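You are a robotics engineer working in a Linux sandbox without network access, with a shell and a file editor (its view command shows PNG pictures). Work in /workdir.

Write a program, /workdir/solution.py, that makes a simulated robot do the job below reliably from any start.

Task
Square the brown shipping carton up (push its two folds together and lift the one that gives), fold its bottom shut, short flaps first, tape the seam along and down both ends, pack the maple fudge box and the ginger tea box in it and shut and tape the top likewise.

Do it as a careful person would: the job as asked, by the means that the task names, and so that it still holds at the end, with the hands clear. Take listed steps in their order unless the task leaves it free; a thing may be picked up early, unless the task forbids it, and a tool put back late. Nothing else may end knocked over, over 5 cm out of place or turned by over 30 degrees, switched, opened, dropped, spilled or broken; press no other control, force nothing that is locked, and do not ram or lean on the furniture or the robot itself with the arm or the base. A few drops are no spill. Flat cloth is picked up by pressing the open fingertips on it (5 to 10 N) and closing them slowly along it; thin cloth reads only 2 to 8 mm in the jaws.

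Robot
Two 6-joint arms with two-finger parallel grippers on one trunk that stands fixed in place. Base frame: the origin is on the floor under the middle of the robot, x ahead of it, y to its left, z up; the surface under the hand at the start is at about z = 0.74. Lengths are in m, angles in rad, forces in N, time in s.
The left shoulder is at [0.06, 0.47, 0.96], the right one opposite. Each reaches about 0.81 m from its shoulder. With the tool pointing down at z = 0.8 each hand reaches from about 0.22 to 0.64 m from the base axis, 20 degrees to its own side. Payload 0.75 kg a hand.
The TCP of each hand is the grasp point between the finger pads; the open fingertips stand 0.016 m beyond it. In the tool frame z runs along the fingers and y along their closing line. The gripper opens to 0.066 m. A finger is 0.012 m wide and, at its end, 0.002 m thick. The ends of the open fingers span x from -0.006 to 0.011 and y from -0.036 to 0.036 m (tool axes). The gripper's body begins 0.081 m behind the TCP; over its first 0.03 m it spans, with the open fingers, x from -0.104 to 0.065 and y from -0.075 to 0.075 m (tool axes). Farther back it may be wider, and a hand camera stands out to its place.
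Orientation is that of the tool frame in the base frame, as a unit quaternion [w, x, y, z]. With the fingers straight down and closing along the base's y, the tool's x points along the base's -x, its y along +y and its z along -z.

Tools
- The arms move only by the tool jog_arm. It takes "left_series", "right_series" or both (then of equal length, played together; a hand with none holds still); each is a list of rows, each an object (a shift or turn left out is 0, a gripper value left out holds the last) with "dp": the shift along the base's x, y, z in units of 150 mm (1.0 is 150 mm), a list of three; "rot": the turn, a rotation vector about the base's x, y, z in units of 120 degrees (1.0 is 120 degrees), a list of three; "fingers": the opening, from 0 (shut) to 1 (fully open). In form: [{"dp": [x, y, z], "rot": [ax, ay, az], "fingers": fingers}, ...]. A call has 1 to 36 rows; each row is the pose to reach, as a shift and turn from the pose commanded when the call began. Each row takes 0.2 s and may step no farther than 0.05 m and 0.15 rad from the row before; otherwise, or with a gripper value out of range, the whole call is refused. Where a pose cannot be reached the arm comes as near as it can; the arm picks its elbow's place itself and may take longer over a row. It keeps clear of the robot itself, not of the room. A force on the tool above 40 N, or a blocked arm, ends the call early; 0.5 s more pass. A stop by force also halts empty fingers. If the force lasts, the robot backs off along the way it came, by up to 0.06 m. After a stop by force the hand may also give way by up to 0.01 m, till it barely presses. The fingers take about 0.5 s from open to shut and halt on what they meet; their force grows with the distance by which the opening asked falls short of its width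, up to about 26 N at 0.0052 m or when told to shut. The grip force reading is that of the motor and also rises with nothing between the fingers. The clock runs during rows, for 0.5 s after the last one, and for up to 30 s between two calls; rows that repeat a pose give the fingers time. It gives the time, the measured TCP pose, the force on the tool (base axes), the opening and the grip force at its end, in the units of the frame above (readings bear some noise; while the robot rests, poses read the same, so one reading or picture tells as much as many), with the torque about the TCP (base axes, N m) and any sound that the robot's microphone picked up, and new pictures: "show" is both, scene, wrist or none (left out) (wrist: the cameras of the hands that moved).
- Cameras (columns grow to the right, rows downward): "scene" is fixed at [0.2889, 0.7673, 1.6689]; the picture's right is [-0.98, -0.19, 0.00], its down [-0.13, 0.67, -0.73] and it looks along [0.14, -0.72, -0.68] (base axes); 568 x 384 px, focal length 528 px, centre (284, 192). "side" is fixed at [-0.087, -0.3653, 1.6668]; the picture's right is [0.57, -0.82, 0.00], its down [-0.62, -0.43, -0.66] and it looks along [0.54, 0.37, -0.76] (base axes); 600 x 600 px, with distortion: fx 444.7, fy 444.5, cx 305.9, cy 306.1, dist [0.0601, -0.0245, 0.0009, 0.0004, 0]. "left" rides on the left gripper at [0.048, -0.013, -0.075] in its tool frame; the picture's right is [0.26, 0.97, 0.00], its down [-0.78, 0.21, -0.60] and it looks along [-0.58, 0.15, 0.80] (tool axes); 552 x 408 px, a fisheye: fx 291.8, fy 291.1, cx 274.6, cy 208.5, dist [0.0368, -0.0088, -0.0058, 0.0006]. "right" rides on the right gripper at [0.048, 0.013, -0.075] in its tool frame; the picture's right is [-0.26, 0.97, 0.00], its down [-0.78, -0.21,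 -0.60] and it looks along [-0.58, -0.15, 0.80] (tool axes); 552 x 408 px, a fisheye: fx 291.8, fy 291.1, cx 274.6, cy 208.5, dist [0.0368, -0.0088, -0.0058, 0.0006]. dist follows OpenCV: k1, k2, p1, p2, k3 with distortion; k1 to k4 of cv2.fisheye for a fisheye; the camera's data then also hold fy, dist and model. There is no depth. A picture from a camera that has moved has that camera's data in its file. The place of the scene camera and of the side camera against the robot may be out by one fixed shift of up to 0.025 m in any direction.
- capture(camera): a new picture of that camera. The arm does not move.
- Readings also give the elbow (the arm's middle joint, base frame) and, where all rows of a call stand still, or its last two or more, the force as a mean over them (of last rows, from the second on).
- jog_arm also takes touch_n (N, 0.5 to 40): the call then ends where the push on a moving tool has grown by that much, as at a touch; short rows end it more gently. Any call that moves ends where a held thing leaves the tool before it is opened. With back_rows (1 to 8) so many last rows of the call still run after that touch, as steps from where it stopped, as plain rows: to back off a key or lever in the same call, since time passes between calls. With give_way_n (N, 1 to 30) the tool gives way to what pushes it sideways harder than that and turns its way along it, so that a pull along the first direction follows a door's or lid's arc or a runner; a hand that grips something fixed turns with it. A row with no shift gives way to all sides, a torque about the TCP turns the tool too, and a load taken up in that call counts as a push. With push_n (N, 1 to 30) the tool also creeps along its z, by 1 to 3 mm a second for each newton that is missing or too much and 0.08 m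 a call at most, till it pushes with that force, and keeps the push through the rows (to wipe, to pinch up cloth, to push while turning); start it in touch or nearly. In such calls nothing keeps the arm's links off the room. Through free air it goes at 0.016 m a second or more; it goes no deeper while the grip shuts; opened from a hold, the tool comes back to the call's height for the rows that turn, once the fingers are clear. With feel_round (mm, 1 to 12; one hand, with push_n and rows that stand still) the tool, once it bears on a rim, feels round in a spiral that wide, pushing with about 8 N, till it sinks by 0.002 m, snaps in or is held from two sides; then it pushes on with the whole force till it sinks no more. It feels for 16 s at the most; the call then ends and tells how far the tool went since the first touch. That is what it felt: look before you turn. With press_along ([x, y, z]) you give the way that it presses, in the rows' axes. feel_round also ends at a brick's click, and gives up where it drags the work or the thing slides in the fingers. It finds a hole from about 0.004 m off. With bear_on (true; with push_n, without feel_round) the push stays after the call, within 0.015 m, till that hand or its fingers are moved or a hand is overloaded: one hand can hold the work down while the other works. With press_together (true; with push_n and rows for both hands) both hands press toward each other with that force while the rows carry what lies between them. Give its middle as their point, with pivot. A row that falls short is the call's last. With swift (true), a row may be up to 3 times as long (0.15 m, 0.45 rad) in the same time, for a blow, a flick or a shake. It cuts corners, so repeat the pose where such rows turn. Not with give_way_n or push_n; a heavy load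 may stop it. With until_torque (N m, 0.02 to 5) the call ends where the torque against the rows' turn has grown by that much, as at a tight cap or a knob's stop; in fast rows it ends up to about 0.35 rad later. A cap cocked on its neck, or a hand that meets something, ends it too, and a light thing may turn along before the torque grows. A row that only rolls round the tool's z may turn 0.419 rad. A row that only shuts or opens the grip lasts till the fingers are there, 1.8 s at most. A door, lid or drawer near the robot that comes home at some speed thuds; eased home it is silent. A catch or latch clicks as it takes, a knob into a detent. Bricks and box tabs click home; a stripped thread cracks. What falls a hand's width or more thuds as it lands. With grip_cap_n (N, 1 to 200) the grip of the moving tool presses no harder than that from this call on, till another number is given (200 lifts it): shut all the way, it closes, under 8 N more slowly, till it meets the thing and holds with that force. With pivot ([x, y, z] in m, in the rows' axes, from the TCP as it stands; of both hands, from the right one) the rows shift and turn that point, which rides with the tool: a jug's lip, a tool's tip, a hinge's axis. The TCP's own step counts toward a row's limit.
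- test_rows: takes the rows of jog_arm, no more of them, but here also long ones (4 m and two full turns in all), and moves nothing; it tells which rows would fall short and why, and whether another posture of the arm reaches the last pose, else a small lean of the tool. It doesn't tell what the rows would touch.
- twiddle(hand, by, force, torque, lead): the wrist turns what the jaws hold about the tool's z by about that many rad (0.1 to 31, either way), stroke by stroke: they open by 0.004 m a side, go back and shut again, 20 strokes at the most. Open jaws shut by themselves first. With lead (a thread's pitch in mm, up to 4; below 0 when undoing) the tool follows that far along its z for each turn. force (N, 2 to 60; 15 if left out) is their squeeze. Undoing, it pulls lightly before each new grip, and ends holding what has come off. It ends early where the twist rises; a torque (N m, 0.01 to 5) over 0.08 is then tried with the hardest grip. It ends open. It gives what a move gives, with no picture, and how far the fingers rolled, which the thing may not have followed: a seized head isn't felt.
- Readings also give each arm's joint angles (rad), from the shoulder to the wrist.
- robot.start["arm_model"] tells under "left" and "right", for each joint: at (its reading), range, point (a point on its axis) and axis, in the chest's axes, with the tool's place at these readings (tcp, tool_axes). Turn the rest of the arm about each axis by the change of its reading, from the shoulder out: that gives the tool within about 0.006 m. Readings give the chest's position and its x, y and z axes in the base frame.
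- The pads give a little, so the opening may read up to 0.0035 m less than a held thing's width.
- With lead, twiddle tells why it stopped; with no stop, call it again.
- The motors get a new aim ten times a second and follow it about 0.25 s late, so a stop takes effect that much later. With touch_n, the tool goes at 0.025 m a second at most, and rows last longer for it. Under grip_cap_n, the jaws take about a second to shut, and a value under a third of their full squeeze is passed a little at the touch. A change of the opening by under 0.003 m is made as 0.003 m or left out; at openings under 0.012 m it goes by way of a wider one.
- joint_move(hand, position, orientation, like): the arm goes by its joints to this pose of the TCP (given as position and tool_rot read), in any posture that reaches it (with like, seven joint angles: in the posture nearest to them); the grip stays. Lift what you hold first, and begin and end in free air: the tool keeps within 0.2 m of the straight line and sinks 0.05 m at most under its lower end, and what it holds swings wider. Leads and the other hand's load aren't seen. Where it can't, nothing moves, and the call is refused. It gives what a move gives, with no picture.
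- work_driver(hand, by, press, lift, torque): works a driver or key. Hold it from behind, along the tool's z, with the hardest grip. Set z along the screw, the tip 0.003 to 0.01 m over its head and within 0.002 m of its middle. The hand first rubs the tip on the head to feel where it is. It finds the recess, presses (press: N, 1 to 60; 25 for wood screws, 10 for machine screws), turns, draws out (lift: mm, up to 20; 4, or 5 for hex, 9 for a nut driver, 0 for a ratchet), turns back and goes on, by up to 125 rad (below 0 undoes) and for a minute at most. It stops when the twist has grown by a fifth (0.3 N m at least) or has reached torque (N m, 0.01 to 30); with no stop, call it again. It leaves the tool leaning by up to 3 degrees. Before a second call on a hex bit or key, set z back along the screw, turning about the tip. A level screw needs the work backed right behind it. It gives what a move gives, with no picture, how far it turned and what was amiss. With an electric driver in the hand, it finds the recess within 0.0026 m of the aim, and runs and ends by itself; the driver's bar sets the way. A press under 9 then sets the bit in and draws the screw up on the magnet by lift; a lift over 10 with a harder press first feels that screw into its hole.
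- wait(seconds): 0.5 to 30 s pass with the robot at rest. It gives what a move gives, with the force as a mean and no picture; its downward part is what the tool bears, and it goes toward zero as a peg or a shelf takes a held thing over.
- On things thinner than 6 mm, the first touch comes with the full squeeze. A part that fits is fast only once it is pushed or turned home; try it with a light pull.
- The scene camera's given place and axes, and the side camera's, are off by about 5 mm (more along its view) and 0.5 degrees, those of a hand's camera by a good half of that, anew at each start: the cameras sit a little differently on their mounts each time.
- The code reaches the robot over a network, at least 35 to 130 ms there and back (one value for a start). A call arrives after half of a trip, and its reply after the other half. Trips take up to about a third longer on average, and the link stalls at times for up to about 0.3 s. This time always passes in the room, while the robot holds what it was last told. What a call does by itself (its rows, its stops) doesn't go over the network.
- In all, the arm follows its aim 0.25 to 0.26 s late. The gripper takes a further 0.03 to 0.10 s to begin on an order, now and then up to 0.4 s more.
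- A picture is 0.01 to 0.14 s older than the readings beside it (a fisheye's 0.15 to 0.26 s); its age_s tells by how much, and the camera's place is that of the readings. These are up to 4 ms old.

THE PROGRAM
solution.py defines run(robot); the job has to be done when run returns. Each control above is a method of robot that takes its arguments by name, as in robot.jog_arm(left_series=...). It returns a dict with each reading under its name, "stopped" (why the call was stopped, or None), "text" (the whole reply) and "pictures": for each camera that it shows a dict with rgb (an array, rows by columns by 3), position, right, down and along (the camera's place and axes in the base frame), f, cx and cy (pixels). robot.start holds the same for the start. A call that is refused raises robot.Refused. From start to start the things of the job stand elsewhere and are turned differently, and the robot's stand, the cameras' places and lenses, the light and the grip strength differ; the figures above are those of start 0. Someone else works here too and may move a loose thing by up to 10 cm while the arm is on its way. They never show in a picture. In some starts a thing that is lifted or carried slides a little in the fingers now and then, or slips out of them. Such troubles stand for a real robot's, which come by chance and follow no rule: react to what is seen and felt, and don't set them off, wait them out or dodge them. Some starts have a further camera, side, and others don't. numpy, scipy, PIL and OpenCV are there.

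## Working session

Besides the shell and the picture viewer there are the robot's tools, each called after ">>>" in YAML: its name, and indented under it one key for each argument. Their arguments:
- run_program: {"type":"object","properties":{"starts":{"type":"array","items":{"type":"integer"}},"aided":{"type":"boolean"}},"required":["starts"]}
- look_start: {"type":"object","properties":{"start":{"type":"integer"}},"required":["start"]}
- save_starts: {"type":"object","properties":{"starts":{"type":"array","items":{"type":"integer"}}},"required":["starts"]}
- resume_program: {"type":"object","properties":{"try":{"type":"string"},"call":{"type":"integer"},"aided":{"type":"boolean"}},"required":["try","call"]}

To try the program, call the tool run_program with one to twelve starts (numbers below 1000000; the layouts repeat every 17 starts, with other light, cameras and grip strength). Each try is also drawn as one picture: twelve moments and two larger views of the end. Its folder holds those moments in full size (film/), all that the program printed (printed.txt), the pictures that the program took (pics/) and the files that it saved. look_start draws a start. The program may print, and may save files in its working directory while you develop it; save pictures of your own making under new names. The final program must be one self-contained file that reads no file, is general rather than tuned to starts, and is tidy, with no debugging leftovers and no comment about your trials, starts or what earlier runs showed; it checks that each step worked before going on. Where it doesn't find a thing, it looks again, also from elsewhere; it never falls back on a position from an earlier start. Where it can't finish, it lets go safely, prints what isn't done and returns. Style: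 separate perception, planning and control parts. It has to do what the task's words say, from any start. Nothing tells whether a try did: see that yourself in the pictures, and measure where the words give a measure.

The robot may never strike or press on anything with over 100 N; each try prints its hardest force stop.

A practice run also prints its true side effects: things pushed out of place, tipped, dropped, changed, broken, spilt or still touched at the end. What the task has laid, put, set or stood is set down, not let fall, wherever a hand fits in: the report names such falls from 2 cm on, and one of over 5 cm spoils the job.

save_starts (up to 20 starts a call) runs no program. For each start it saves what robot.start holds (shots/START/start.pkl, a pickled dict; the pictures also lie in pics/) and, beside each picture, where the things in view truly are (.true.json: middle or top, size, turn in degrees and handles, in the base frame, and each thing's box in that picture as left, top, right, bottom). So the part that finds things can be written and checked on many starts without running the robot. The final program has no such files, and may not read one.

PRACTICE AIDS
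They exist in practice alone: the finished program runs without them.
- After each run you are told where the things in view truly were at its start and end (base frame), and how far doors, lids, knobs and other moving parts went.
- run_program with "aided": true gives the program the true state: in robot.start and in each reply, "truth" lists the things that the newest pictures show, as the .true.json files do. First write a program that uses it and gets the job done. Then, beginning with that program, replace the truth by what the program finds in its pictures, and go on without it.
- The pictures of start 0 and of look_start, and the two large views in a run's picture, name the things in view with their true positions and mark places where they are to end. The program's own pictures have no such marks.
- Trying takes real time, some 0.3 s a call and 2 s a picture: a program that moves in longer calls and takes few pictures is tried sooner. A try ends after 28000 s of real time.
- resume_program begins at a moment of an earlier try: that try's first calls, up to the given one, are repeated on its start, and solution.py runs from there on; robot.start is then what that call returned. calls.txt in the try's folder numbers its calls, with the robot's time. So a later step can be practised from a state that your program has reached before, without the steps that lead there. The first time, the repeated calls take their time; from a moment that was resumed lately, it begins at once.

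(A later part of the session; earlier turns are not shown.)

```bash
cd /workdir; cat src/f_job.py
```

```text
# =====================================================================================
# The job
# =====================================================================================

SEEN = 0.4                                   # least agreement at which a thing counts as found
WORK = Place(0.42, -0.07, 0)                 # the middle of the space that both hands reach well
FLIPPING = Place(0.43, -0.45, 60)            # where the right hand has room to turn the gun over
ATTEMPTS = 6

# What the tape may be heard to do while a strip begins, is held, is laid, ends and is torn off.
BEGINS, HOLDS, RUNS, ENDS, TEARS = '.*rip', '(rip)*', '(rip)+', 'rip.*', '.*'


class Thing:
    """What is known of a thing: where it was last seen, what it may look like and which hands look at it."""

    def __init__(self, name, shapes, hands, guess, turn, span=0.03):
        self.name, self.hands, self.place, self.turn, self.span = name, hands, guess, turn, span
        self.shape, self.expected, self.home = shapes[0], (), None
        self.sides = shapes if len(shapes) > 1 else ()

    @property
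    def middle(self):
        return self.place.world(self.shapes[0].spots.mean(0) * (1, 1, 0.7))

    @property
    def shapes(self):
        return list(dict.fromkeys((*self.expected, self.shape, *self.sides)))

    @property
    def fallen_over(self):
        return self.shape is not self.sides[0]

    def expect(self, place, *shapes):
        self.place, self.expected = place, shapes

    def note(self, seen):
        self.place, self.shape, self.expected = seen.place, seen.shape, ()


class Job:
    def __init__(self, robot):
        self.rig = Rig(robot)
        left_side = WORK.moved(0.04, 0.25)
        self.carton = Thing('carton', [FLAT], ('left', 'right'), WORK.moved(0.02, -0.1, -90), 45)
        self.tray = Thing('tray', [TRAY], ('left',), left_side, 90)
        self.fudge = Thing('maple fudge box', [FUDGE, FUDGE_TOPPLED], ('left',), left_side, 90, 0.09)
        self.tea = Thing('ginger tea box', [TEA, TEA_TOPPLED], ('left',), left_side, 90, 0.09)
        self.gun = Thing('tape gun', [GUN, GUN_UPTURNED, *GUNS_ON_EDGE], ('right',), WORK.moved(0, -0.45), 60)
        self.leaflet = None
        self.seat, self.felt = GUN_GRASP, ZERO   # how the gun is seen to be held, and the correction felt
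        self.strip_laid = False
        self.put_down = {}                   # for a hand that carries something, how to set it down

    @property
    def form(self):
        return self.carton.shape.form

    # ---- Looking ----

    def find(self, thing):
        """Update the thing's place, searching more widely and from other viewpoints if need be."""
        pose = top_view if len(thing.hands) == 1 else side_view
        for variant, aside in ((0, ZERO), (1, ZERO), (2, ZERO), (2, -0.16 * Y), (1, 0.16 * Y), (0, 0.16 * X)):
            views = self.rig.look_from(**{hand: pose(hand, thing.middle + aside, variant) for hand in thing.hands})
            guess, sightings = Place(*thing.place + aside), []
            for span, turn, enough in ((thing.span, 12, SEEN + 0.1), (0.16 + 0.05 * variant, thing.turn, SEEN)):
                sightings += [locate(views, shape, guess, span, turn) for shape in thing.shapes]
                if best(sightings).score > enough:
                    thing.note(best(sightings))
                    return views
        raise Setback(f'the {thing.name} is not seen as it should be')

    def see_carton(self):
        """Find the carton, and measure what can still move on it."""
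        carton = self.carton
        views = self.find(carton)
        if carton.shape is not FLAT and self.form.height != ON_BOTTOM and self.form.flaps[0] < 80:
            carton.note(measure_walls(views, carton))
        if self.form.height:
            carton.note(measure_flaps(views, carton))
        return views

    def see_box(self, box):
        """Find a box, then look straight down on it until two looks agree, and tell where it ends."""
        self.find(box)
        for _ in range(3):
            before, views = box.place, self.find(box)
            if box.place.near(facing(before, box.place.yaw), 0.04, 10):
                places = [box.place.moved(along, 0) for along in np.linspace(-0.032, 0.032, 9)]
                return box.note(best(fit(views, box.shape, place) for place in places))
        raise Setback(f'the pictures of the {box.name} do not agree')

    def still_there(self, thing, views):
        place = refine(views, thing.shape, thing.place)
        return place.near(thing.place, 0.008, 4) and max(agreement(view, thing.shape, place) for view in views) > 0.22

    def approach(self, thing, planner, *later):
        """Bring the hands to a plan's start, planning anew if the thing is no longer where it was."""
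        for _ in range(3):
            plan, planned = planner(), thing.place
            self.rig.enter(plan, *later)
            if self.still_there(thing, self.rig.look(*[hand for hand in SHOULDER if getattr(plan['hover'], hand)])):
                return plan
            (self.see_box if thing in (self.fudge, self.tea) else self.find)(thing)
            if thing.place.near(planned, 0.004, 2):
                self.rig.enter(plan, *later)
                return plan
        raise Setback(f'the {thing.name} does not stay in place')

    def pinch(self, plan, hand):
        self.rig.follow(plan['pinch'], grip_cap_n=FULL_GRIP)
        require(0.001 < self.rig.arms[hand].gap < 0.009, 'the fingers closed beside the edge they were to pinch')

    def calibrate(self):
        """Calibrate both arms on the flat carton and the tray."""
        rig, marks = self.rig, (self.carton, self.tray)
        for thing, hand in zip(marks, ('right', 'left')):
            rig.arms[hand].calibration = Calibration(hand)
            for _ in range(2):
                views = rig.look_from(**{hand: top_view(hand, thing.middle)})
                thing.note(locate(views, thing.shape, thing.place, 0.22, thing.turn))
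            rig.swing_to(hand, [side_view(hand, WORK.p)])
        views = []
        for hand, target in (('right', self.carton.middle), ('left', (self.carton.middle + self.tray.middle) / 2)):
            for pose in calibration_views(hand, target) + [side_view(hand, self.carton.middle)]:
                views += rig.look_from(**{hand: pose})
        sightings = {}
        for thing in marks:
            found = [(view, locate([view], thing.shape, thing.place, 0.06, 10)) for view in views]
            sightings[thing.shape] = [(view, seen.place) for view, seen in found if seen.score > 0.3]
            require(len(sightings[thing.shape]) >= 3, f'the {thing.name} is not seen')
        places = calibrate(list(rig.arms.values()), views, sightings)
        for thing in marks:
            thing.place = places[thing.shape]
        require(sum(agreement(view, FLAT, self.carton.place) > SEEN for view in views) >= len(views) - 2,
                'the pictures of the carton do not agree')

    def survey(self):
        self.find(self.gun)
        self.gun.home = self.gun.place
        behind = WORK.moved(0.24, -0.12, -90)
        views = self.rig.look_from(right=viewpoint('right', behind.at(0, 0, 0.08), 40, 0.3, 1.3),
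                                   left=viewpoint('left', behind.at(0, 0, 0.08), -50, 0.4, 1.3))
        self.leaflet = locate(views, LEAFLET, behind, 0.22, 20)

    # ---- Making room ----

    def room_ahead(self):
        """The x up to which the table is free in front of the leaflet."""
        score, place, _ = self.leaflet
        if score < SEEN:
            return WORK.x + 0.14
        along = np.clip((WORK.y - place.y) / place.u[1] + vec(-0.2, 0.2), -0.21, 0.21)
        return (place.x + along * place.u[0]).min()

    def squaring_place(self):
        return Place(min(WORK.x + 0.01, self.room_ahead() - 0.16), max(self.gun.place.y + 0.405, WORK.y - 0.105), -90)

    def taping_place(self):
        return Place(np.clip(self.room_ahead() - 0.15, WORK.x - 0.02, WORK.x + 0.015), WORK.y - 0.005, -4)

    def slide_tray(self, goal, tolerance):
        tray = self.tray
        for _ in range(3):
            if tray.place.near(facing(goal, tray.place.yaw), tolerance, 15):
                return
            plan = self.approach(tray, lambda: plan_tray_slide(tray.place, facing(goal, tray.place.yaw)))
            tray.home = tray.home or tray.place
            self.pinch(plan, 'left')
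            self.rig.follow(plan['slide'], plan['leave'])
            tray.expect(goal)
            self.find(tray)
        raise Setback('the tray does not slide to its place')

    def clear_tray(self):
        self.find(self.tray)
        y = max(self.squaring_place().y + 0.345, WORK.y + 0.3) + tray_half_width(self.tray.place)
        if self.tray.place.y < y:
            self.slide_tray(Place(WORK.x + 0.04, y, self.tray.place.yaw), 0.035)

    def restore_tray(self):
        carton, home = self.carton, self.tray.home
        if not home:
            return
        limit = home.y - tray_half_width(home) - SIDE - 0.02
        if carton.place.y > limit:
            plan = self.approach(carton, lambda: plan_push_aside(carton.place, carton.place.y - limit + 0.02))
            self.rig.follow(plan['push'], plan['leave'])
            carton.expect(carton.place._replace(y=limit - 0.02))
            self.find(carton)
            require(carton.place.y < limit, "the carton is still in the tray's place")
        self.find(self.tray)
        self.slide_tray(home, 0.025)

    # ---- Erecting and folding ----

    def align_carton(self):
        carton, goal = self.carton, self.squaring_place()
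        for _ in range(5):
            self.find(carton)
            if carton.place.near(goal.moved(-0.01, 0), 0.025, 4):
                return
            beyond = goal.moved(0, 0, np.clip(goal.yaw - carton.place.yaw, -3, 3))
            plan = self.approach(carton, lambda: plan_drag(carton.place, beyond))
            self.rig.follow(plan['press'], plan['slide'], plan['leave'])
            carton.expect(goal)
        raise Setback('the flat carton does not slide into reach')

    def square(self):
        rig, carton = self.rig, self.carton
        if carton.shape is FLAT:
            self.align_carton()
        if self.form.wall < 85:
            plan = self.approach(carton, lambda: plan_square(carton.place))
            carton.expect(carton.place, *map(lying_tube, range(10, 80, 7)))
            rig.follow(plan['lower'], plan['touch'])
            rig.skim('right')
            rig.follow(plan['push'])
            require(carton.shape is not FLAT or norm(rig.left.pose.p - rig.right.pose.p) > 0.36, 'the fold did not give')
            rig.follow(*[plan[leg] for leg in ('lift', 'ease', 'clear', 'bend', 'leave')])
            carton.expect(carton.place, *map(lying_tube, (92, 85, 78, 99)))
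            self.see_carton()
        require(self.form.wall >= 85, 'the carton springs back out of square')

    def stand(self):
        rig, carton = self.rig, self.carton
        if not self.form.height:
            goal = Place(min(self.squaring_place().x, WORK.x - 0.01), WORK.y + 0.01, -90)
            plan = self.approach(carton, lambda: plan_stand(carton.place, self.form.wall, goal))
            self.pinch(plan, 'right')
            carton.expect(goal, *[standing_carton(ON_FLAPS, OPEN, wall) for wall in (91, 84, 98)])
            rig.follow(plan['tip'], plan['land'], plan['leave'])
            self.see_carton()
        require(self.form.height, 'the carton does not stand')

    def swing(self, goal, tolerance):
        """Have the open carton at this place."""
        carton = self.carton
        if not carton.place.near(goal, tolerance, 8):
            plan = self.approach(carton, lambda: plan_swing(carton.place, self.form.height, goal))
            self.pinch(plan, 'right')
            self.rig.follow(plan['slide'], plan['leave'])
            carton.expect(goal)
            self.find(carton)
        require(carton.place.near(goal, tolerance, 8), 'the open carton does not slide into reach')

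    def fold_short_flaps(self):
        """Returns the leg by which the right hand, which holds them down, lets them go."""
        carton, height = self.carton, self.form.height
        self.swing(WORK.moved(-0.01, 0.05, -90), 0.07)
        plan = self.approach(carton, lambda: plan_short_flaps(carton.place, height))
        carton.expect(carton.place, *[standing_carton(height, (55, 55, 0, 0), wall) for wall in (90, 82, 98)])
        self.rig.follow(plan['lower'], plan['fold'], plan['hold'], plan['clear'])
        return plan['leave']

    def fold(self):
        rig, carton, goal = self.rig, self.carton, self.taping_place()
        height, (*_, first, second) = self.form.height, self.form.flaps
        if second < 20:
            release = [self.fold_short_flaps()] if first < 20 else []
            pinched = plan_first_long_flap(carton.place, height, first, goal)
            pushed = plan_second_long_flap(carton.place, height)
            rig.enter(pinched)
            require(not release or short_flap_down(*rig.look('left'), carton.place, height), 'a short flap has sprung up')
            self.pinch(pinched, 'left')
            carton.expect(carton.place, *[standing_carton(height, (*CREASED[:3], angle)) for angle in (40, 0)])
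            rig.follow(pinched['fold'], *release)
            rig.enter(pushed)
            rig.follow(pushed['lower'], pushed['fold'], pinched['ease'], pushed['leave'])
            rig.swing_to('right', [side_view('right', carton.middle)])
            rig.follow(pinched['slide'], pinched['leave'])
            carton.expect(goal, standing_carton(height, CREASED))
            self.see_carton()
        require(min(self.form.flaps[2:]) >= 20, 'the long flaps are not folded in')

    def crease(self):
        """Have the carton at the taping place, with its long flaps low enough for one hand to shut both."""
        rig, carton, height, goal = self.rig, self.carton, self.form.height, self.taping_place()
        if not carton.place.near(goal, 0.025, 6) and self.form.flaps[2] < 70:
            plan = self.approach(carton, lambda: plan_first_long_flap(carton.place, height, self.form.flaps[2], goal))
            self.pinch(plan, 'left')
            rig.follow(plan['slide'], plan['leave'])
            carton.expect(goal)
            self.see_carton()
            require(carton.place.near(goal, 0.025, 6), 'the carton does not slide to where it can be taped')
        if min(self.form.flaps[2:]) < 48:
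            plan = self.approach(carton, lambda: plan_crease(carton.place, height, min(self.form.flaps[2:])))
            rig.follow(plan['lower'], plan['fold'], plan['leave'])
            carton.expect(carton.place, standing_carton(height, (88, 88, 54, 54)))
            self.see_carton()
        require(min(self.form.flaps[2:]) > 40, 'the long flaps spring back too far')

    def close_seam(self):
        rig, carton, height = self.rig, self.carton, self.form.height
        plan = self.approach(carton, lambda: plan_close_seam(carton.place, height))
        rig.follow(plan['press'])
        views = rig.look_from(right=lid_view(carton.place, height))
        shut = measure_flaps(views, locate(views, standing_carton(height, SHUT), carton.place, 0.015, 4), least=40)
        carton.expect(carton.place.toward(shut.place, 0.5), standing_carton(height, SHUT))
        require(min(shut.shape.form.flaps) > 80 and shut.place.near(carton.place, 0.007, 2.5),
                'the flaps are not shut under the hand')

    # ---- Taping ----

    def grasp_gun(self, plan, widest):
        self.rig.follow(plan['grasp'])
        require(0.0195 < self.rig.right.gap < widest, "the tape gun's handle is not in the fingers")

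    def fetch_gun(self):
        """Have the gun lying at its own place, on its plate."""
        gun = self.gun
        for _ in range(7):
            self.find(gun)
            goal = FLIPPING if gun.fallen_over else gun.home
            if gun.shape in GUNS_ON_EDGE or norm((gun.place.at(-0.07, 0) - SHOULDER['right'])[:2]) > 0.59:
                plan = (plan_topple_gun if gun.shape in GUNS_ON_EDGE else plan_draw_gun)(gun.place)
                self.rig.enter(plan)
                self.rig.follow(plan['push'], plan['leave'])
                gun.expect(Place(*self.rig.right.pose.p[:2], gun.place.yaw))
            elif not gun.place.near(goal, 0.035, 15):
                plan = self.approach(gun, lambda: plan_slide_gun(gun.place, gun.shape, goal))
                self.grasp_gun(plan, 0.04)
                gun.expect(goal)
                self.rig.follow(plan['slide'], plan['leave'])
            elif gun.fallen_over:
                plan = self.approach(gun, lambda: plan_flip_gun(gun.place))
                self.grasp_gun(plan, 0.025)
                self.rig.follow(plan['lift'], plan['turn'], plan['lay'], plan['leave'])
            else:
                return
            gun.turn = 180
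        raise Setback('the tape gun does not come back to its place')

    def take_gun(self):
        plan = self.approach(self.gun, lambda: plan_take_gun(self.gun.place),
                             plan_tape(self.carton.place, self.form.height, GUN_GRASP))
        self.grasp_gun(plan, 0.0235)
        self.rig.follow(plan['slide'])
        self.seat, self.felt, self.put_down['right'] = GUN_GRASP, ZERO, self.abandon_strip
        self.rig.follow(plan['lift'], plan['hang'])

    def return_gun(self):
        self.see_grasp()
        plan = plan_return_gun(self.gun.home, self.seat)
        self.rig.follow(plan['bring'], plan['lay'])
        del self.put_down['right']
        self.gun.expect(self.gun.home)
        self.rig.follow(plan['slide'], plan['leave'])

    def abandon_strip(self):
        pose = self.rig.right.pose
        if pose.p[1] > self.carton.place.y - 0.15:
            self.rig.follow(Leg(right=[pose.shifted(0.09 * Z).loaded(-GUN_WEIGHT * Z)], step=0.012))
            self.roll(TEARS, 'leave')
        self.return_gun()

    @property
    def grasp(self):
        return self.seat.shifted(self.felt)

    def see_grasp(self):
        self.seat = gun_seat(*self.rig.look('right'), GUN_GRASP)
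        require(self.rig.right.gap > 0.018, 'the tape gun has left the fingers')

    def feel_grasp(self):
        """Correct the gun's seat in the fingers from the hand's height while the roller bears on the lid."""
        arm = self.rig.right
        up = self.seat.R @ arm.pose.R[2]
        above = arm.pose.p[2] + up @ (ROLLER - self.grasp.p) - (TABLE + self.form.height + LID + 0.012)
        require(abs(above) < 0.014 and norm((arm.pose.p - arm.aim.p)[:2]) < 0.011 and arm.gap < 0.0235,
                'the roller does not run on the lid')
        self.felt = np.clip(self.felt + up * above, -0.012, 0.012)

    def roll(self, sounds, *legs):
        """Follow legs of the taping plan, listening for the tape coming off the roll and for its tearing."""
        plan = plan_tape(self.carton.place, self.form.height, self.grasp)
        heard = re.findall(r'\b(rip|snap)\b', self.rig.follow(*[plan[leg] for leg in legs]))
        require(re.fullmatch(sounds, ''.join(heard)), 'the tape tore off too soon' if heard else 'no tape came off')

    def lay_strip(self):
        rig, place, height = self.rig, self.carton.place, self.form.height
        wedge, steady = plan_close_seam(place, height), plan_steady(place, height)
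        self.see_grasp()
        require(self.seat.distance(GUN_GRASP, 0.016, 0.14) < 1, 'the tape gun has slid in the fingers')
        self.roll(TEARS, 'bring')
        self.see_grasp()
        self.roll(TEARS, 'behind')
        self.roll(BEGINS, 'far_press', 'far_wall', 'far_ease')
        self.felt = X * (gun_seat(*rig.look('right'), GUN_GRASP).p - self.seat.p)
        self.roll(HOLDS, 'far_edge')
        self.feel_grasp()
        self.roll(RUNS, 'first_half')
        self.feel_grasp()
        rig.follow(wedge['leave'])
        self.roll(RUNS, 'second_half')
        self.feel_grasp()
        rig.enter(steady)
        rig.follow(steady['press'])
        self.roll(HOLDS, 'near_edge', 'near_press')
        self.roll(ENDS, 'near_wall')
        self.strip_laid = True
        self.carton.expect(place, taped_carton(height))
        self.roll(TEARS, 'near_ease', 'tear', 'leave')
        self.return_gun()
        rig.follow(steady['leave'])

    def tape(self):
        if not self.strip_laid:
            self.fetch_gun()
            self.crease()
            self.close_seam()
            self.take_gun()
            self.lay_strip()
        views, place, height = self.see_carton(), self.carton.place, self.form.height
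        self.strip_laid = False
        require(tape_cover(views, place, height) > 0.85, 'the tape does not hold the whole seam')
        for view, end in zip(self.rig.look_from(**end_views(place, height)), (-1, 1)):
            require(tail_cover(view, place, height, end) > -0.7, 'the tape does not run down both ends')

    # ---- Turning and packing ----

    def turn_over(self):
        carton = self.carton
        if self.form.height == ON_FLAPS:
            self.fetch_gun()
            plan = self.approach(carton, lambda: plan_turn_over(carton.place, self.taping_place()))
            self.rig.follow(*[plan[leg] for leg in ('squeeze', 'lift', 'roll', 'lower', 'land', 'leave')])
            carton.note(Sighting(1, self.taping_place(), standing_carton(ON_BOTTOM, OPEN)))
        if tape_cover(self.find(carton), carton.place, ON_FLAPS) > 0.7:
            carton.shape = taped_carton(ON_FLAPS)
            raise Setback('the carton is still upside down')

    def packed(self, box):
        along, across, _ = abs(self.carton.place.local(box.place.p))
        return along < END - 0.03 and across < SIDE

    def right_box(self, box):
        other = self.tea if box is self.fudge else self.fudge
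        plan = self.approach(box, lambda: plan_right_box(righting_place(box.place, self.tray.place, other.place),
                                                         box.sides[1]))
        self.rig.follow(plan['press'], plan['tip'], plan['leave'])
        self.see_box(box)
        require(not box.fallen_over, f'the {box.name} lies on its side')

    def pack(self, box, side):
        rig, carton = self.rig, self.carton
        self.swing(WORK.moved(-0.02, 0.09, -90), 0.02)
        if not box.home:
            box.place = box.home = self.tray.place
        self.see_box(box)
        if not self.packed(box):
            if box.fallen_over:
                self.right_box(box)
            plan = self.approach(box, lambda: plan_pack(box.place, box.shape, carton.place, side))
            require(self.still_there(carton, rig.look_from(right=side_view('right', carton.middle))),
                    'the carton has moved')
            rig.follow(plan['lower'])
            rig.follow(plan['grasp'], grip_cap_n=GENTLE_GRIP)
            width = 2 * box.shape.blocks[0].half[1]
            require(abs(rig.left.gap - width) < 0.004, f'the {box.name} is not in the fingers')
            self.put_down['left'] = lambda: rig.follow(plan_put_back(plan, rig.left.pose))
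            rig.follow(plan['lift'], plan['carry'], plan['enter'], plan['stand'])
            del self.put_down['left']
            rig.follow(plan['leave'])
            box.expect(carton.place.moved(0, side * 0.032))
            self.find(box)
            self.find(carton)
        require(self.packed(box), f'the {box.name} is not in the carton')

    # ---- The whole ----

    def steps(self):
        return [('find the carton and the tray', self.calibrate), ('find the tape gun', self.survey),
                ('make room', self.clear_tray), ('square the carton up', self.square),
                ('stand it bottom up', self.stand), ('fold the bottom shut', self.fold),
                ('tape the bottom', self.tape), ('turn the carton over', self.turn_over),
                ('pack the maple fudge box', lambda: self.pack(self.fudge, 1)),
                ('pack the ginger tea box', lambda: self.pack(self.tea, -1)),
                ('fold the top shut', self.fold), ('tape the top', self.tape),
                ('put the tray back', self.restore_tray)]

    def let_go(self):
        """Set down what is still held and bring both hands clear."""
        for hand in ('right', 'left'):
            arm = self.rig.arms[hand]
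            for _ in range(2):
                if hand in self.put_down and arm.gap > 0.018:
                    with suppress(Setback):
                        self.put_down[hand]()
            if self.put_down.pop(hand, None) and hand == 'right':
                self.gun.place, self.gun.turn = Place(*arm.pose.backed(-0.05).p[:2], 0), 180
            with suppress(Setback):
                self.rig.withdraw(hand)

    def attempt(self, name, step):
        for attempt in range(ATTEMPTS):
            try:
                if attempt and self.leaflet:
                    self.see_carton()
                step()
                return True
            except Setback as setback:
                print(f'Setback while trying to {name}: {setback}')
                self.let_go()
        return False


def run(robot):
    job = Job(robot)
    steps = job.steps()
    while steps and job.attempt(*steps[0]):
        del steps[0]
    print('Not done: ' + ', '.join(name for name, _ in steps) if steps else 'The carton is packed and taped.')
```

```bash
cd /workdir; cat src/d_plan.py
```

```text
# =====================================================================================
# Planning: each plan is a dict of legs, in the order in which they are followed
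# =====================================================================================

Leg = namedtuple('Leg', 'left right step turn settle', defaults=((), (), 0.026, 0.1, 0))


def tip_at(point, R, grip=None, load=None, x=TIP[0], y=0.0):
    """The pose that puts a point of the fingers' ends on `point`."""
    return Way(point - R @ vec(x, y, TIP[2]), R, grip, load)


def carried(way, start, goal, t=1.0):
    """The pose of a hand that has gone along with a thing a share t of the way between two places."""
    place = start.toward(goal, t)
    return way._replace(p=place.world(start.local(way.p)), R=place.R @ start.R.T @ way.R)


def carrying(way, start, goal):
    return [carried(way, start, goal, t) for t in np.linspace(0, 1, 7)]


def facing(place, yaw):
    """The same place of a thing that looks alike after half a turn, with its yaw nearest to this one."""
    return place._replace(yaw=yaw + wrap(place.yaw - yaw, 180))


def raised(hand, way):
    """The pose lifted above everything on the table."""
    wrist = way.backed(HAND).p - SHOULDER[hand]
    lifted = np.r_[wrist[:2] * min(1, 0.51 / norm(wrist[:2])), max(wrist[2], 0.27)]
    return way.shifted(lifted - wrist).loaded()


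def within_reach(hand, way):
    """The pose with the wrist leant toward the shoulder as far as it takes to reach it."""
    axis = unit(np.cross(way.p - SHOULDER[hand], Z))
    leant = [way.turned(way.p, axis, lean) for lean in range(0, 46, 3)]
    return next((way for way in leant if reach(hand, way) < 0.58), leant[-1])


def viewpoint(hand, target, swing, radius, height, roll=0):
    """A pose that shows the target between the open fingers; the wrist is placed about the shoulder."""
    wrist = np.r_[(SHOULDER[hand] + radius * heading(swing))[:2], height]
    sight = unit(target - wrist)
    R = frame(sight, np.cross(heading(swing + 90), sight)) @ rot_z(rad(roll)) @ rot_y(rad(15))
    way = Way(wrist + HAND * R[:, 2], R, 1, ZERO)
    if inverse(hand, way)[4] > Q_MAX[4] - 0.15 and radius > 0.25:
        return viewpoint(hand, target, swing, radius - 0.02, height, roll)
    return way


def side_view(hand, target, variant=0):
    swing, radius, height = ((12, 0.33, 1.29), (20, 0.45, 1.25), (35, 0.28, 1.33))[variant]
    return viewpoint(hand, target, swing if hand == 'right' else -swing - 18, radius + 0.04 * (hand == 'left'), height)


def top_view(hand, target, variant=0):
    to_target = (target - SHOULDER[hand])[:2]
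    swing, back, roll = ((0, 0, 0), (10, 0.08, 45), (-10, 0.08, -45))[variant]
    return viewpoint(hand, target, azimuth(to_target) + swing, np.clip(norm(to_target), 0.33, 0.5) - back, 1.25, roll)


def lid_view(carton, height):
    return viewpoint('right', carton.at(0.02, 0, height + LID), 33, 0.42, height + 1.16)


def end_views(carton, height):
    """Poses from which the left hand sees the near end wall and the right hand the far one."""
    return dict(left=viewpoint('left', carton.at(-END, 0, height), -76, 0.4, height + 1.1),
                right=viewpoint('right', carton.at(END, 0, height), 18, 0.55, 1.15, 170))


def calibration_views(hand, target):
    swing = azimuth(target - SHOULDER[hand])
    return [viewpoint(hand, target, swing + aside, *rest) for aside, *rest in
            ((0, 0.5, 1.23, 0), (-20, 0.42, 1.22, 80), (0, 0.33, 1.33, 150), (0, 0.25, 1.18, 0), (20, 0.42, 1.22, -80))]


def plan_stroke(hand, touch, load, shift):
    """Bring the fingertips against a thing, which bears on them with the load, and move on with it."""
    def leg(*ways, **pace):
        return Leg(**{hand: [within_reach(hand, way) for way in ways]}, **pace)

    end = touch.shifted(shift)
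    return dict(hover=leg(touch.shifted(0.04 * unit(load) + 0.03 * Z), settle=1),
                push=leg(touch.shifted(0.015 * unit(load)), touch, touch.loaded(load), end.loaded(load), step=0.008),
                leave=leg(end, end.backed(0.06), step=0.015))


def tray_half_width(tray):
    """How far the tray extends from its middle along the base's y."""
    return abs(tray.R[1]) @ TRAY.blocks[0].half


def plan_tray_slide(tray, goal):
    """Pinch the rim where the line of travel leaves the tray on its left, and slide it over the table."""
    line = unit((goal.p - tray.p) * np.sign(goal.y - tray.y) + 0.05 * Y)

    def on_rim(out, distance):
        along = np.cross(Z, out)
        aside = np.clip(distance * (line @ along) / max(line @ out, 0.1), -0.06, 0.06)
        way = tip_at(tray.p + distance * out + aside * along + 0.004 * Z, frame(between(80, -out, -Z), along), 0.4, ZERO)
        return line @ out - 40 * max(0, reach('left', way) - 0.57), way

    sides = (tray.u, 0.103), (-tray.u, 0.103), (tray.v, 0.133), (-tray.v, 0.133)
    pinch = max((on_rim(*side) for side in sides), key=lambda option: option[0])[1]
    slide, down = carrying(pinch.opened(0), tray, goal), pinch.loaded(2.5 * Z)
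    return dict(hover=Leg([pinch.shifted(0.07 * Z).opened(1)], settle=1),
                pinch=Leg([pinch, down] + [down.opened(0)] * 4, step=0.012),
                slide=Leg(slide, step=0.01),
                leave=Leg([slide[-1].opened(0.4)] * 3 + [slide[-1].opened(0.4).shifted(0.1 * Z)], step=0.015))


def plan_drag(flat, goal):
    """Press on the flat carton and slide it; it takes both hands to turn it."""
    def press(hand, x, y, pitch):
        inward = heading(-100 if hand == 'left' else 90)
        R = frame(between(pitch, inward, -Z), inward)
        return [tip_at(flat.toward(goal, t).at(x, y, 0.011), R, 0.3, ZERO, x=0) for t in np.linspace(0, 1, 7)]

    paths = dict(left=press('left', -0.15, np.clip(0.4 - flat.at(-0.15, 0)[0], -0.04, 0.04), 68),
                 right=press('right', 0.06, 0.02, 75))
    if max(reach('left', way) for way in paths['left']) > 0.59:
        goal = goal._replace(yaw=flat.yaw, y=goal.y + 0.02)
        paths = dict(right=press('right', *0.08 * unit(flat.local(goal.p))[:2], 70))

    def leg(stage, **pace):
        return Leg(**{hand: stage(path) for hand, path in paths.items()}, **pace)

    return dict(hover=leg(lambda path: [path[0].shifted(0.06 * Z).opened(1)], settle=1),
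                press=leg(lambda path: [path[0], path[0].loaded(4 * Z)], step=0.008),
                slide=leg(lambda path: [way.loaded(4 * Z + 2.5 * unit(path[0].p - path[-1].p)) for way in path],
                          step=0.008, turn=0.04),
                leave=leg(lambda path: [path[-1], path[-1].shifted(0.06 * Z)], step=0.015))


def plan_square(flat):
    """The left hand backs one fold while the right pushes the other, lifts it and bends it past square."""
    u = flat.u
    left_fold, hinge = flat.at(-0.185, 0), flat.at(0.035, 0, BOARD)

    def left(push, z, bearing=0):
        R = frame(between(44, u, -Z), -flat.v)
        return tip_at(left_fold + push * u + z * Z, R, 0, bearing * Z, y=0.0025 * np.sign(R[2, 1]))

    def right(angle, radius, push=0.0, bearing=0):
        R = frame(between(50, -u, -Z), -flat.v)
        point = hinge + radius * between(angle, u, Z) - push * u
        return tip_at(point, R, 0.15, bearing * Z, y=0.0075 * np.sign(R[2, 1]))

    def lift(*stages):
        return Leg([left(push / 5, 0.001, 1) for _, push in stages],
                   [right(angle, 0.15 - angle * 7e-5, push) for angle, push in stages], step=0.005)

    return dict(hover=Leg([left(-0.015, 0.05)], [right(18, 0.173)]),
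                lower=Leg([left(-0.012, 0.012)], [right(6, 0.163)], step=0.012, settle=2),
                touch=Leg([left(-0.012, 0.001, 1.5), left(0, 0.001, 1.5)],
                          [right(1.6, 0.162, 0, 1.5), right(1.9, 0.15, 0.004, 1.5)], step=0.003),
                push=lift((3, 0.03), (5, 0.045), (10, 0.045), (20, 0.036)),
                lift=lift((33, 0.02), (45, 0.02), (58, 0.012), (70, 0.012), (86, 0.01), (98, 0.01)),
                ease=Leg([left(-0.015, 0.004)], [right(108, 0.141, 0.006)], step=0.004),
                clear=Leg([left(-0.05, 0.02), left(-0.16, 0.15)], step=0.015),
                bend=Leg(right=[right(angle, 0.146, 0.003) for angle in (118, 128) + (136,) * 40], step=0.006),
                leave=Leg(right=[right(*stage) for stage in ((125, 0.149), (110, 0.15), (95, 0.152), (80, 0.158),
                                                             (70, 0.2))], step=0.008))


def plan_stand(flat, angle, goal):
    """Pinch the upper bottom flap, tip the tube up clear of the table and stand it on its top flaps."""
    tube, shear = flat.moved(END - 0.185, 0), 2 * SIDE * np.cos(rad(angle))
    middle = tube.at(shear / 2, 0, SIDE + BOARD / 2)
    grasp = Way(tube.at(shear + 0.05, -SIDE_RIM - 0.06, 2 * SIDE * np.sin(rad(angle)) + BOARD / 2),
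                frame(between(20, tube.v, -tube.u), tube.u), 0)
    slanted = grasp.turned(grasp.p, -tube.u, 15).opened(0.7)

    def tipped(t, clearance):
        rise = (SIDE + BOARD / 2) * (np.cos(rad(90 * t)) - 1) + ON_FLAPS * np.sin(rad(90 * t)) + clearance
        return carried(grasp.turned(middle, -tube.u, 90 * t).shifted(rise * Z), tube, goal, t)

    return dict(hover=Leg(right=[slanted.backed(0.06)], settle=2),
                pinch=Leg(right=[slanted] + [slanted.opened(0)] * 4, step=0.01),
                tip=Leg(right=[tipped(t, min(0.02, 0.04 * t)) for t in np.linspace(1 / 6, 1, 9)], step=0.01),
                land=Leg(right=[tipped(1, 0.02)] * 2 + [tipped(1, -0.002)], step=0.006),
                leave=Leg(right=[tipped(1, z).opened(0.5) for z in (0, 0, 0, 0.055)], step=0.015))


def flap_push(carton, height, wall, angle, radius, aside, torque, R, grip=0, finger=0.0):
    """A fingertip on the outer face of a flap at that angle, bearing the crease's torque."""
    out, distance, rim, _ = WALLS[wall]
    out = carton.R @ out
    normal = between(angle - 90, Z, -out)
    point = carton.at(0, 0, height + rim) + distance * out + radius * between(angle, Z, -out) + 0.002 * normal
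    corner = np.tanh(5 * normal @ R)
    return tip_at(point + aside, R, grip, normal * torque / radius,
                  x=TIP[0] - 0.005 * corner[0], y=finger - 0.002 * corner[1])


def plan_short_flaps(carton, height):
    """Fold both short flaps at once and in one line, as an open tube shears easily.

    Each hand straddles its flap and pushes with a pad; the open right hand then holds both down."""
    u, v = carton.u, carton.v
    holding = frame(between(75, -u, -Z), -v)
    outer = 0.034 * np.sign(holding[:, 1] @ u)

    def push(wall, angle, creep, *hand):
        torque = np.interp(angle, (0, 15, 90), (0, 0.18, 0.18))
        return flap_push(carton, height, wall, angle, 0.058 + creep * max(angle, 0) / 90, 0.012 * v, torque, *hand)

    def left(angle):
        R = frame(between(45, between(25, u, v), -Z), -between(115, u, v))
        grip = np.interp(angle, (60, 88), (0.7, 0))
        return push(0, angle, -0.017, R, grip, -0.035 * grip * np.sign(R[2, 1]))

    def right(angle):
        return push(1, angle, 0.008, holding, 1, outer)

    hold = tip_at(carton.at(0.0156, 0.018, height + 0.0288), holding, 1, 3.5 * Z - u, y=outer)
    sweep = (-20, 0, 15, 30, 45, 60, 69, 78, 88)
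    return dict(hover=Leg([left(-28).shifted(0.05 * Z)], [right(-28).shifted(0.05 * Z)], settle=1),
                lower=Leg([left(-22)], [right(-22)], step=0.015, settle=1),
                fold=Leg([left(a) for a in sweep], [right(a) for a in sweep], step=0.007),
                hold=Leg([left(93)], [hold], step=0.004, settle=1),
                clear=Leg([left(93).shifted(d).loaded() for d in (0.02 * Z - 0.01 * u, 0.11 * Z - 0.03 * u)], step=0.015),
                leave=Leg(right=[hold.shifted(d).loaded() for d in (0.03 * Z, 0.13 * Z + 0.035 * u)], step=0.015))


def plan_first_long_flap(carton, height, rest, goal):
    """Pinch the end of the long flap that rests at the given angle, fold it, and slide the carton by it."""
    hinge = carton.at(-0.094, -SIDE, height + SIDE_RIM)

    def at(angle, grip=0):
        return Way(hinge + 0.058 * Z, frame(between(25, carton.u, -Z), -Z), grip, ZERO).turned(hinge, -carton.u, angle)

    released = carried(at(45, 0.3), carton, goal)
    return dict(hover=Leg([at(rest, 0.7).backed(0.06)], settle=1),
                pinch=Leg([at(rest, 0.7)] + [at(rest)] * 4, step=0.012),
                fold=Leg([at(angle) for angle in np.linspace(rest, 80, 7)], step=0.007),
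                ease=Leg([at(65), at(55)]),
                slide=Leg(carrying(at(55), carton, goal), step=0.01),
                leave=Leg([released.opened(0)] + [released] * 3 + [released.backed(0.06)], step=0.01))


def long_flap_sweep(carton, height, wall, rest, aside, R):
    """The stages of a fingertip that folds a long flap flat and holds it so, to set its crease."""
    def at(angle):
        return flap_push(carton, height, wall, angle, 0.058, aside, np.interp(angle - rest, (0, 50), (0, 0.5)), R)

    start, back = at(rest - 20), at(35).loaded()
    return dict(hover=[start.shifted(0.05 * Z)], lower=[start],
                fold=[at(angle) for angle in np.linspace(rest, 90, 7)] + [at(90)] * 25,
                leave=[at(65).loaded(), back, back.shifted(0.06 * Z)])


SWEEP_PACE = dict(hover={}, lower=dict(step=0.015, settle=1), fold=dict(step=0.007), leave=dict(step=0.015))


def plan_second_long_flap(carton, height):
    right = long_flap_sweep(carton, height, 3, 0, -0.01 * carton.u, frame(between(50, -carton.u, -Z), -carton.v))
    return {stage: Leg(right=right[stage], **pace) for stage, pace in SWEEP_PACE.items()}


def plan_crease(carton, height, rest):
    """Press both long flaps flat at once, each hand from its own side."""
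    left, right = (long_flap_sweep(carton, height, wall, rest, ZERO, frame(between(42, inward, -Z), -carton.u))
                   for wall, inward in ((3, -carton.v), (2, carton.v)))
    return {stage: Leg(left[stage], right[stage], **pace) for stage, pace in SWEEP_PACE.items()}


# The tape gun and the tool that holds it, in the gun's own axes about its middle.
GUN_WEIGHT, GUN_HALF_WIDTH = 4.5, 0.029
GUN_MASS_CENTRE, ROLLER = vec(0.02, -0.005, 0), vec(0.137, -0.051, 0)
GUN_GRASP = Way(vec(-0.055, -0.017, 0.004), frame(-Z, -X))


def gun_pose(grasp, roller, travel, lean, force=ZERO, pry=0):
    """The hand's pose for a place of the roller, the handle leaning along the travel.

    The jaws alone cannot press the roller sideways; twisted by `pry` they act as a spring that does."""
    x, y = -between(lean, Z, travel), -between(lean, travel, -Z)
    G = np.c_[x, y, np.cross(x, y)]
    weight = -GUN_WEIGHT * Z
    torque = np.cross(G @ (ROLLER - grasp.p), force) + np.cross(G @ (GUN_MASS_CENTRE - grasp.p), weight)
    return Way(roller + G @ (grasp.p - ROLLER), G @ grasp.R @ rot_z(rad(pry)), 0, np.r_[force + weight, torque])


def gun_grip(gun, grasp=GUN_GRASP):
    """The hand on the handle of the gun that lies on its side."""
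    return Way(gun.world(grasp.p + GUN_HALF_WIDTH * Z), gun.R @ grasp.R, 0, ZERO)


def gun_lift(gun, grasp):
    """The slide to where the wrist has room, then the roll over the gun's lower edge until it hangs."""
    free = Place(min(gun.x, 0.46), np.clip(gun.y, -0.53, -0.42), np.clip(gun.yaw, -25, -3))
    rolled = [gun_grip(free, grasp).turned(free.at(0, -0.05), free.u, angle).shifted(z * Z).loaded(-weight * Z)
              for angle, z, weight in ((0, 0, 0), (20, 0, 2), (40, 0, 2), (62, 0.002, 2.5), (70, 0.03, 4), (85, 0.08, 5))]
    hanging = gun_pose(grasp, free.p + (0.03, 0.05, 0.11), -free.u, 20)
    return carrying(gun_grip(gun, grasp), gun, free), rolled + [hanging]


def plan_take_gun(gun):
    slide, lift = gun_lift(gun, GUN_GRASP)
    return dict(hover=Leg(right=[slide[0].opened(0.8).shifted(0.06 * Z)], settle=2),
                grasp=Leg(right=[slide[0].opened(0.8)] + slide[:1] * 5, step=0.012),
                slide=Leg(right=slide, step=0.012),
                lift=Leg(right=lift[:-1], step=0.012, turn=0.07),
                hang=Leg(right=lift[-1:]))


def plan_return_gun(gun, grasp):
    slide, lift = gun_lift(gun, grasp)
    return dict(bring=Leg(right=lift[:-3:-1]),
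                lay=Leg(right=lift[-3::-1], step=0.01, turn=0.07),
                slide=Leg(right=slide[::-1], step=0.012),
                leave=Leg(right=[slide[0].opened(0.8).shifted(z * Z) for z in (0, 0, 0, 0, 0.12)], step=0.02))


def plan_topple_gun(gun):
    """Push a gun that stands on edge over onto its plate."""
    touch = tip_at(gun.at(0, -0.024, 0.085), frame(between(70, gun.v, -Z), -Z), 0.6, ZERO)
    return plan_stroke('right', touch, -2 * gun.v, 0.06 * gun.v)


def plan_draw_gun(gun):
    """Press on the roll of a gun that lies too far off to be grasped, and draw it nearer."""
    out = unit((gun.p - SHOULDER['right']) * (1, 1, 0))
    touch = within_reach('right', Way(gun.at(0.03, 0, 0.069), frame(-Z, out), 0.5, ZERO))
    return plan_stroke('right', touch, 8 * Z, -0.2 * out)


def plan_slide_gun(gun, shape, goal):
    """Slide a gun that lies astray to the goal, and turn it there as far as the wrist goes."""
    there = goal._replace(yaw=gun.yaw)
    goal = there.moved(0, 0, np.clip(wrap(goal.yaw - gun.yaw), -125, 125))

    def path(grip):
        ways = carrying(grip, gun, there) + carrying(carried(grip, gun, there), there, goal)
        return [within_reach('right', way) for way in ways]

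    handle = gun.at(-0.068, *shape.blocks[0].centre[1:]) + 0.004 * Z
    paths = [path(Way(handle, frame(-Z, along), 0, ZERO)) for along in (gun.u, -gun.u)]
    slide = max(paths, key=lambda ways: posture('right', ways, 0)[1])
    return dict(hover=Leg(right=[slide[0].opened(1).backed(0.06)], settle=2),
                grasp=Leg(right=[slide[0].opened(1)] + slide[:1] * 5, step=0.012),
                slide=Leg(right=slide, step=0.012),
                leave=Leg(right=[slide[-1].opened(0.8).shifted(z * Z) for z in (0, 0, 0, 0, 0.12)], step=0.02))


def plan_flip_gun(gun):
    """Raise an upturned gun by its butt until it hangs, turn it round and lay it on its other side."""
    grasp, nose = Way(gun.at(-0.134, 0.017, 0.024), frame(between(50, gun.u, -Z), -Z), 0, ZERO), gun.at(0.15, 0, 0.003)

    def pose(angle, roll):
        way = grasp.turned(nose, gun.v, angle).shifted(np.interp(angle, (55, 70), (0, 0.03)) * Z)
        way = way.turned(way.p, gun.v, -min(angle, 50)).loaded(-np.interp(angle, (0, 10, 55, 70), (0, 2, 2, 4.5)) * Z)
        return way.turned(way.p, way.R[:, 2], roll)

    arc, laid = range(0, 91, 10), pose(1, 180).opened(0.8)
    return dict(hover=Leg(right=[grasp.opened(1).backed(0.06)], settle=2),
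                grasp=Leg(right=[grasp.opened(1)] + [grasp] * 5, step=0.012),
                lift=Leg(right=[pose(angle, 0) for angle in arc], step=0.014),
                turn=Leg(right=[pose(90, 90), pose(90, 180)]),
                lay=Leg(right=[pose(angle, 180) for angle in arc[:0:-1]] + [laid.opened(0)], step=0.012),
                leave=Leg(right=[laid] * 4 + [laid.backed(0.06)], step=0.02))


def plan_close_seam(carton, height):
    """The open left hand wedges both long flaps down at the seam's near end."""
    R = frame(between(50, carton.u, -Z), -Z)

    def press(z, grip, force):
        return tip_at(carton.at(-0.075, 0, height + LID + z), R, grip, force * Z, x=0.005)

    down = press(0.001, 0.45, 13)
    return dict(hover=Leg([press(0.07, 1, 0)], settle=1),
                press=Leg([press(0.045, 1, 0), press(0.02, 1, 8), press(0.008, 0.8, 11), down], step=0.006),
                leave=Leg([down.shifted(d).loaded() for d in (ZERO, 0.04 * Z, 0.04 * Z, 0.05 * Z + 0.2 * carton.v)],
                          step=0.015))


def plan_steady(carton, height):
    """The left hand holds the carton down beside the taped seam."""
    R = frame(between(45, between(20, -carton.v, carton.u), -Z), Z)
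    touch = tip_at(carton.at(0.03, 0.04, height + LID), R, 1, ZERO, x=-0.002)
    return dict(hover=Leg([touch.shifted(0.05 * Z + 0.12 * carton.v), touch.shifted(0.05 * Z),
                           touch.shifted(0.015 * Z)], settle=1),
                press=Leg([touch, touch.loaded(10 * Z)], step=0.004),
                leave=Leg([touch, touch.shifted(0.05 * Z), touch.shifted(0.05 * Z + 0.1 * carton.v)]))


def plan_tape(carton, height, grasp):
    """Roll one strip up the far wall, along the seam toward the robot and down the near wall."""
    d = -carton.u
    wedge = plan_close_seam(carton, height)['press'].left[-1]
    steady = plan_steady(carton, height)['press'].left[-1]

    def roller(x, z, lean, force=ZERO, pry=0):
        return gun_pose(grasp, carton.at(END + 0.002 - x, 0, height + LID + z), d, lean, force, pry)

    def leg(*right, left=(), step=0.004, turn=0.05, settle=0):
        return Leg(left, right, step, turn, settle)

    far, far_pry, near, near_pry, tail = 13, 20, 61, -18, -0.047
    return dict(
        bring=leg(roller(-0.03, 0.05, far).shifted(-0.2 * Y), step=0.026, turn=0.1),
        behind=leg(roller(-0.026, 0.04, far + 5), roller(-0.023, tail, far), step=0.015, settle=2),
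        far_press=leg(roller(-0.012, tail, far, -3 * d), roller(-0.012, tail, far, -6 * d, far_pry),
                      left=[wedge, wedge.loaded(13 * Z + 3 * d)], step=0.003),
        far_wall=leg(roller(-0.012, -0.007, far, -6 * d, far_pry)),
        far_ease=leg(roller(-0.012, -0.007, far, -2.5 * d), left=[wedge]),
        far_edge=leg(roller(-0.012, 0.027, far, -1.5 * d), roller(0.016, 0.025, far), roller(0.016, 0.012, far, 6 * Z),
                     roller(0.03, 0.012, 10, 7 * Z)),
        first_half=leg(roller(0.1, 0.012, 3, 7 * Z), step=0.005),
        second_half=leg(roller(0.18, 0.012, 25, 7 * Z), roller(0.21, 0.012, 40, 7 * Z), step=0.008, turn=0.1),
        near_edge=leg(roller(0.222, 0.012, 42, 7 * Z), roller(0.238, 0.012, 45, 6 * Z),
                      roller(0.242, -0.015, near, d), turn=0.1),
        near_press=leg(roller(0.24, -0.015, near, 2 * d), roller(0.24, -0.015, near, 6 * d, near_pry),
                       left=[steady.loaded(10 * Z - 2 * d)]),
        near_wall=leg(roller(0.24, tail, near, 6 * d, near_pry)),
        near_ease=leg(roller(0.243, tail + 0.003, near - 5), left=[steady]),
        tear=leg(roller(0.26, -0.05, 25), roller(0.29, -0.05, 10), roller(0.29, 0.06, 10), step=0.015, turn=0.1),
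        leave=leg(roller(0.1, 0.07, 10).shifted(-0.3 * Y), step=0.02))


def plan_turn_over(carton, goal):
    """Squeeze the long walls between both open hands, lift, roll half a turn and set the carton down."""
    start, top, end = carton.at(0, 0, ON_FLAPS + 0.002), carton.at(0, 0, 0.21), goal.at(0, 0, ON_BOTTOM - 0.002)

    def hand(side, middle, roll, pitch=0, gap=0.0, force=7):
        out = side * carton.v
        R = rot(side * carton.u * rad(pitch)) @ rot(-carton.v * rad(roll)) @ frame(-out, Z)
        return tip_at(middle + (SIDE + BOARD / 2 + gap) * out, R, 1, force * out, x=TIP[0] - pitch / 4000)

    def leg(*stages, **pace):
        return Leg([hand(1, *stage) for stage in stages], [hand(-1, *stage) for stage in stages], **pace)

    return dict(hover=leg((start, 0, 0, 0.04, 0), settle=2),
                squeeze=leg((start, 0, 0, 0, 0), (start, 0), step=0.006),
                lift=leg((start + 0.03 * Z, 0), (top, 0), step=0.01),
                roll=leg((top, 90), (top, 180)),
                lower=leg((end + 0.06 * Z, 180), step=0.01),
                land=leg((end - 0.002 * Z, 180, 20), (end, 180, 20, 0, 0), step=0.005),
                leave=leg((end, 180, 20, 0.02, 0), (end + 0.18 * Z, 180, 30, 0.04, 0), step=0.02))


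def plan_swing(carton, height, goal):
    """Pinch the upright long flap on the right and slide the carton round."""
    pinch = Way(carton.at(0, -SIDE, height + 0.12), frame(-Z, -carton.u), 0)
    slide = carrying(pinch, carton, goal)
    return dict(hover=Leg(right=[pinch.opened(0.6).shifted(0.05 * Z)], settle=1),
                pinch=Leg(right=[pinch.opened(0.6)] + [pinch] * 4, step=0.012),
                slide=Leg(right=slide, step=0.012),
                leave=Leg(right=[slide[-1].opened(0.5).shifted(z * Z) for z in (0, 0, 0, 0.05)], step=0.012))


def plan_push_aside(carton, distance):
    """Push the packed carton to the right, low on its wall, with both fingertips."""
    touch = tip_at(carton.at(0, SIDE + BOARD / 2, 0.04), frame(between(40, -carton.v, -Z), -Z), 1, ZERO, x=-0.001)
    return plan_stroke('left', touch, 2 * carton.v, -distance * carton.v)


def plan_right_box(box, shape):
    """Press a toppled box near the top edge on its own y side, and draw it up over the edge below."""
    _, wide, high = 2 * shape.blocks[0].half
    out, pivot = box.v, box.at(0, wide / 2, 0.003)

    def at(tilt, lean, press=0, pull=0):
        point = pivot + high * between(tilt, Z, out) - 0.011 * between(tilt, out, -Z)
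        R = within_reach('left', tip_at(point, frame(-between(lean, Z, out), out))).R
        return tip_at(point, R, 0.7, press * Z - pull * out, x=0)

    free = within_reach('left', at(80, 30).shifted(0.02 * out + 0.015 * Z))
    return dict(hover=Leg([at(0, -8).opened(1).shifted(0.05 * Z)], settle=2),
                press=Leg([at(0, -8), at(0, -8, 6)], step=0.008),
                tip=Leg([at(0, -8, 6, 2.5), at(12, -3, 6, 1), at(25, 8, 5), at(40, 20, 3.5, -1), at(55, 28, 2.5, -1),
                         at(70, 30), free], step=0.002, turn=0.04),
                leave=Leg([within_reach('left', free.shifted(0.08 * Z))], step=0.015))


def righting_place(box, tray, other):
    """The toppled box's place with its y axis toward the side that has more room."""
    def room(place):
        landing = np.array([place.at(x, 0.085) for x in (-0.06, 0, 0.06)])
        off_other = (abs(other.local(landing))[:, :2] - (0.068, 0.026)).max(1).min()
        inside_rim = (TRAY.blocks[0].half - abs(tray.local(landing)))[:, :2].min()
        return 2 * min(off_other, 0.06) + min(inside_rim, 0)

    return max(box, box.moved(0, 0, 180), key=room)


def plan_pack(box, shape, carton, side):
    """Take a box by its top and stand it beside a long wall, the hand leaning away from that wall's flap."""
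    box, tall = facing(box, -45), 2 * shape.blocks[0].half[2]
    grasp = Way(box.at(0, 0, tall + 0.008), frame(-Z, -box.u), 0)
    floor = carton.at(0, side * 0.032, 2 * BOARD)
    stood = Way(floor + (tall + 0.004) * Z, frame(-Z, -carton.u), 0)
    stood = stood.turned(floor - side * 0.025 * carton.v, side * carton.u, 10)
    over = stood.turned(stood.p, -carton.v, 20).shifted(0.23 * Z - 0.01 * carton.u)
    released = stood.shifted(0.002 * Z).opened((2 * shape.blocks[0].half[1] + 0.008) / OPENING)
    return dict(hover=Leg([grasp.opened(1).shifted(0.05 * Z)], settle=2),
                lower=Leg([grasp.opened(1)], step=0.012, settle=1),
                grasp=Leg([grasp] * 7),
                lift=Leg([grasp.shifted(0.015 * Z)] * 2, step=0.008),
                carry=Leg([grasp.shifted(0.09 * Z), within_reach('left', grasp.shifted(0.225 * Z)), over], step=0.024),
                enter=Leg([stood.turned(stood.p, -carton.v, 12).shifted(0.1 * Z)], step=0.018, settle=1),
                stand=Leg([stood.shifted(0.002 * Z)], step=0.008),
                leave=Leg([released] * 4 + [within_reach('left', released.shifted(0.135 * Z))], step=0.015))


def plan_put_back(plan, pose):
    """The leg that takes a box from this pose back to where the packing plan found it."""
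    grasp, above = plan['grasp'].left[0], plan['carry'].left[1]
    clear = within_reach('left', pose.shifted((above.p - pose.p) * Z))
    return Leg([clear, above, grasp.shifted(0.09 * Z), grasp], step=0.012)
```

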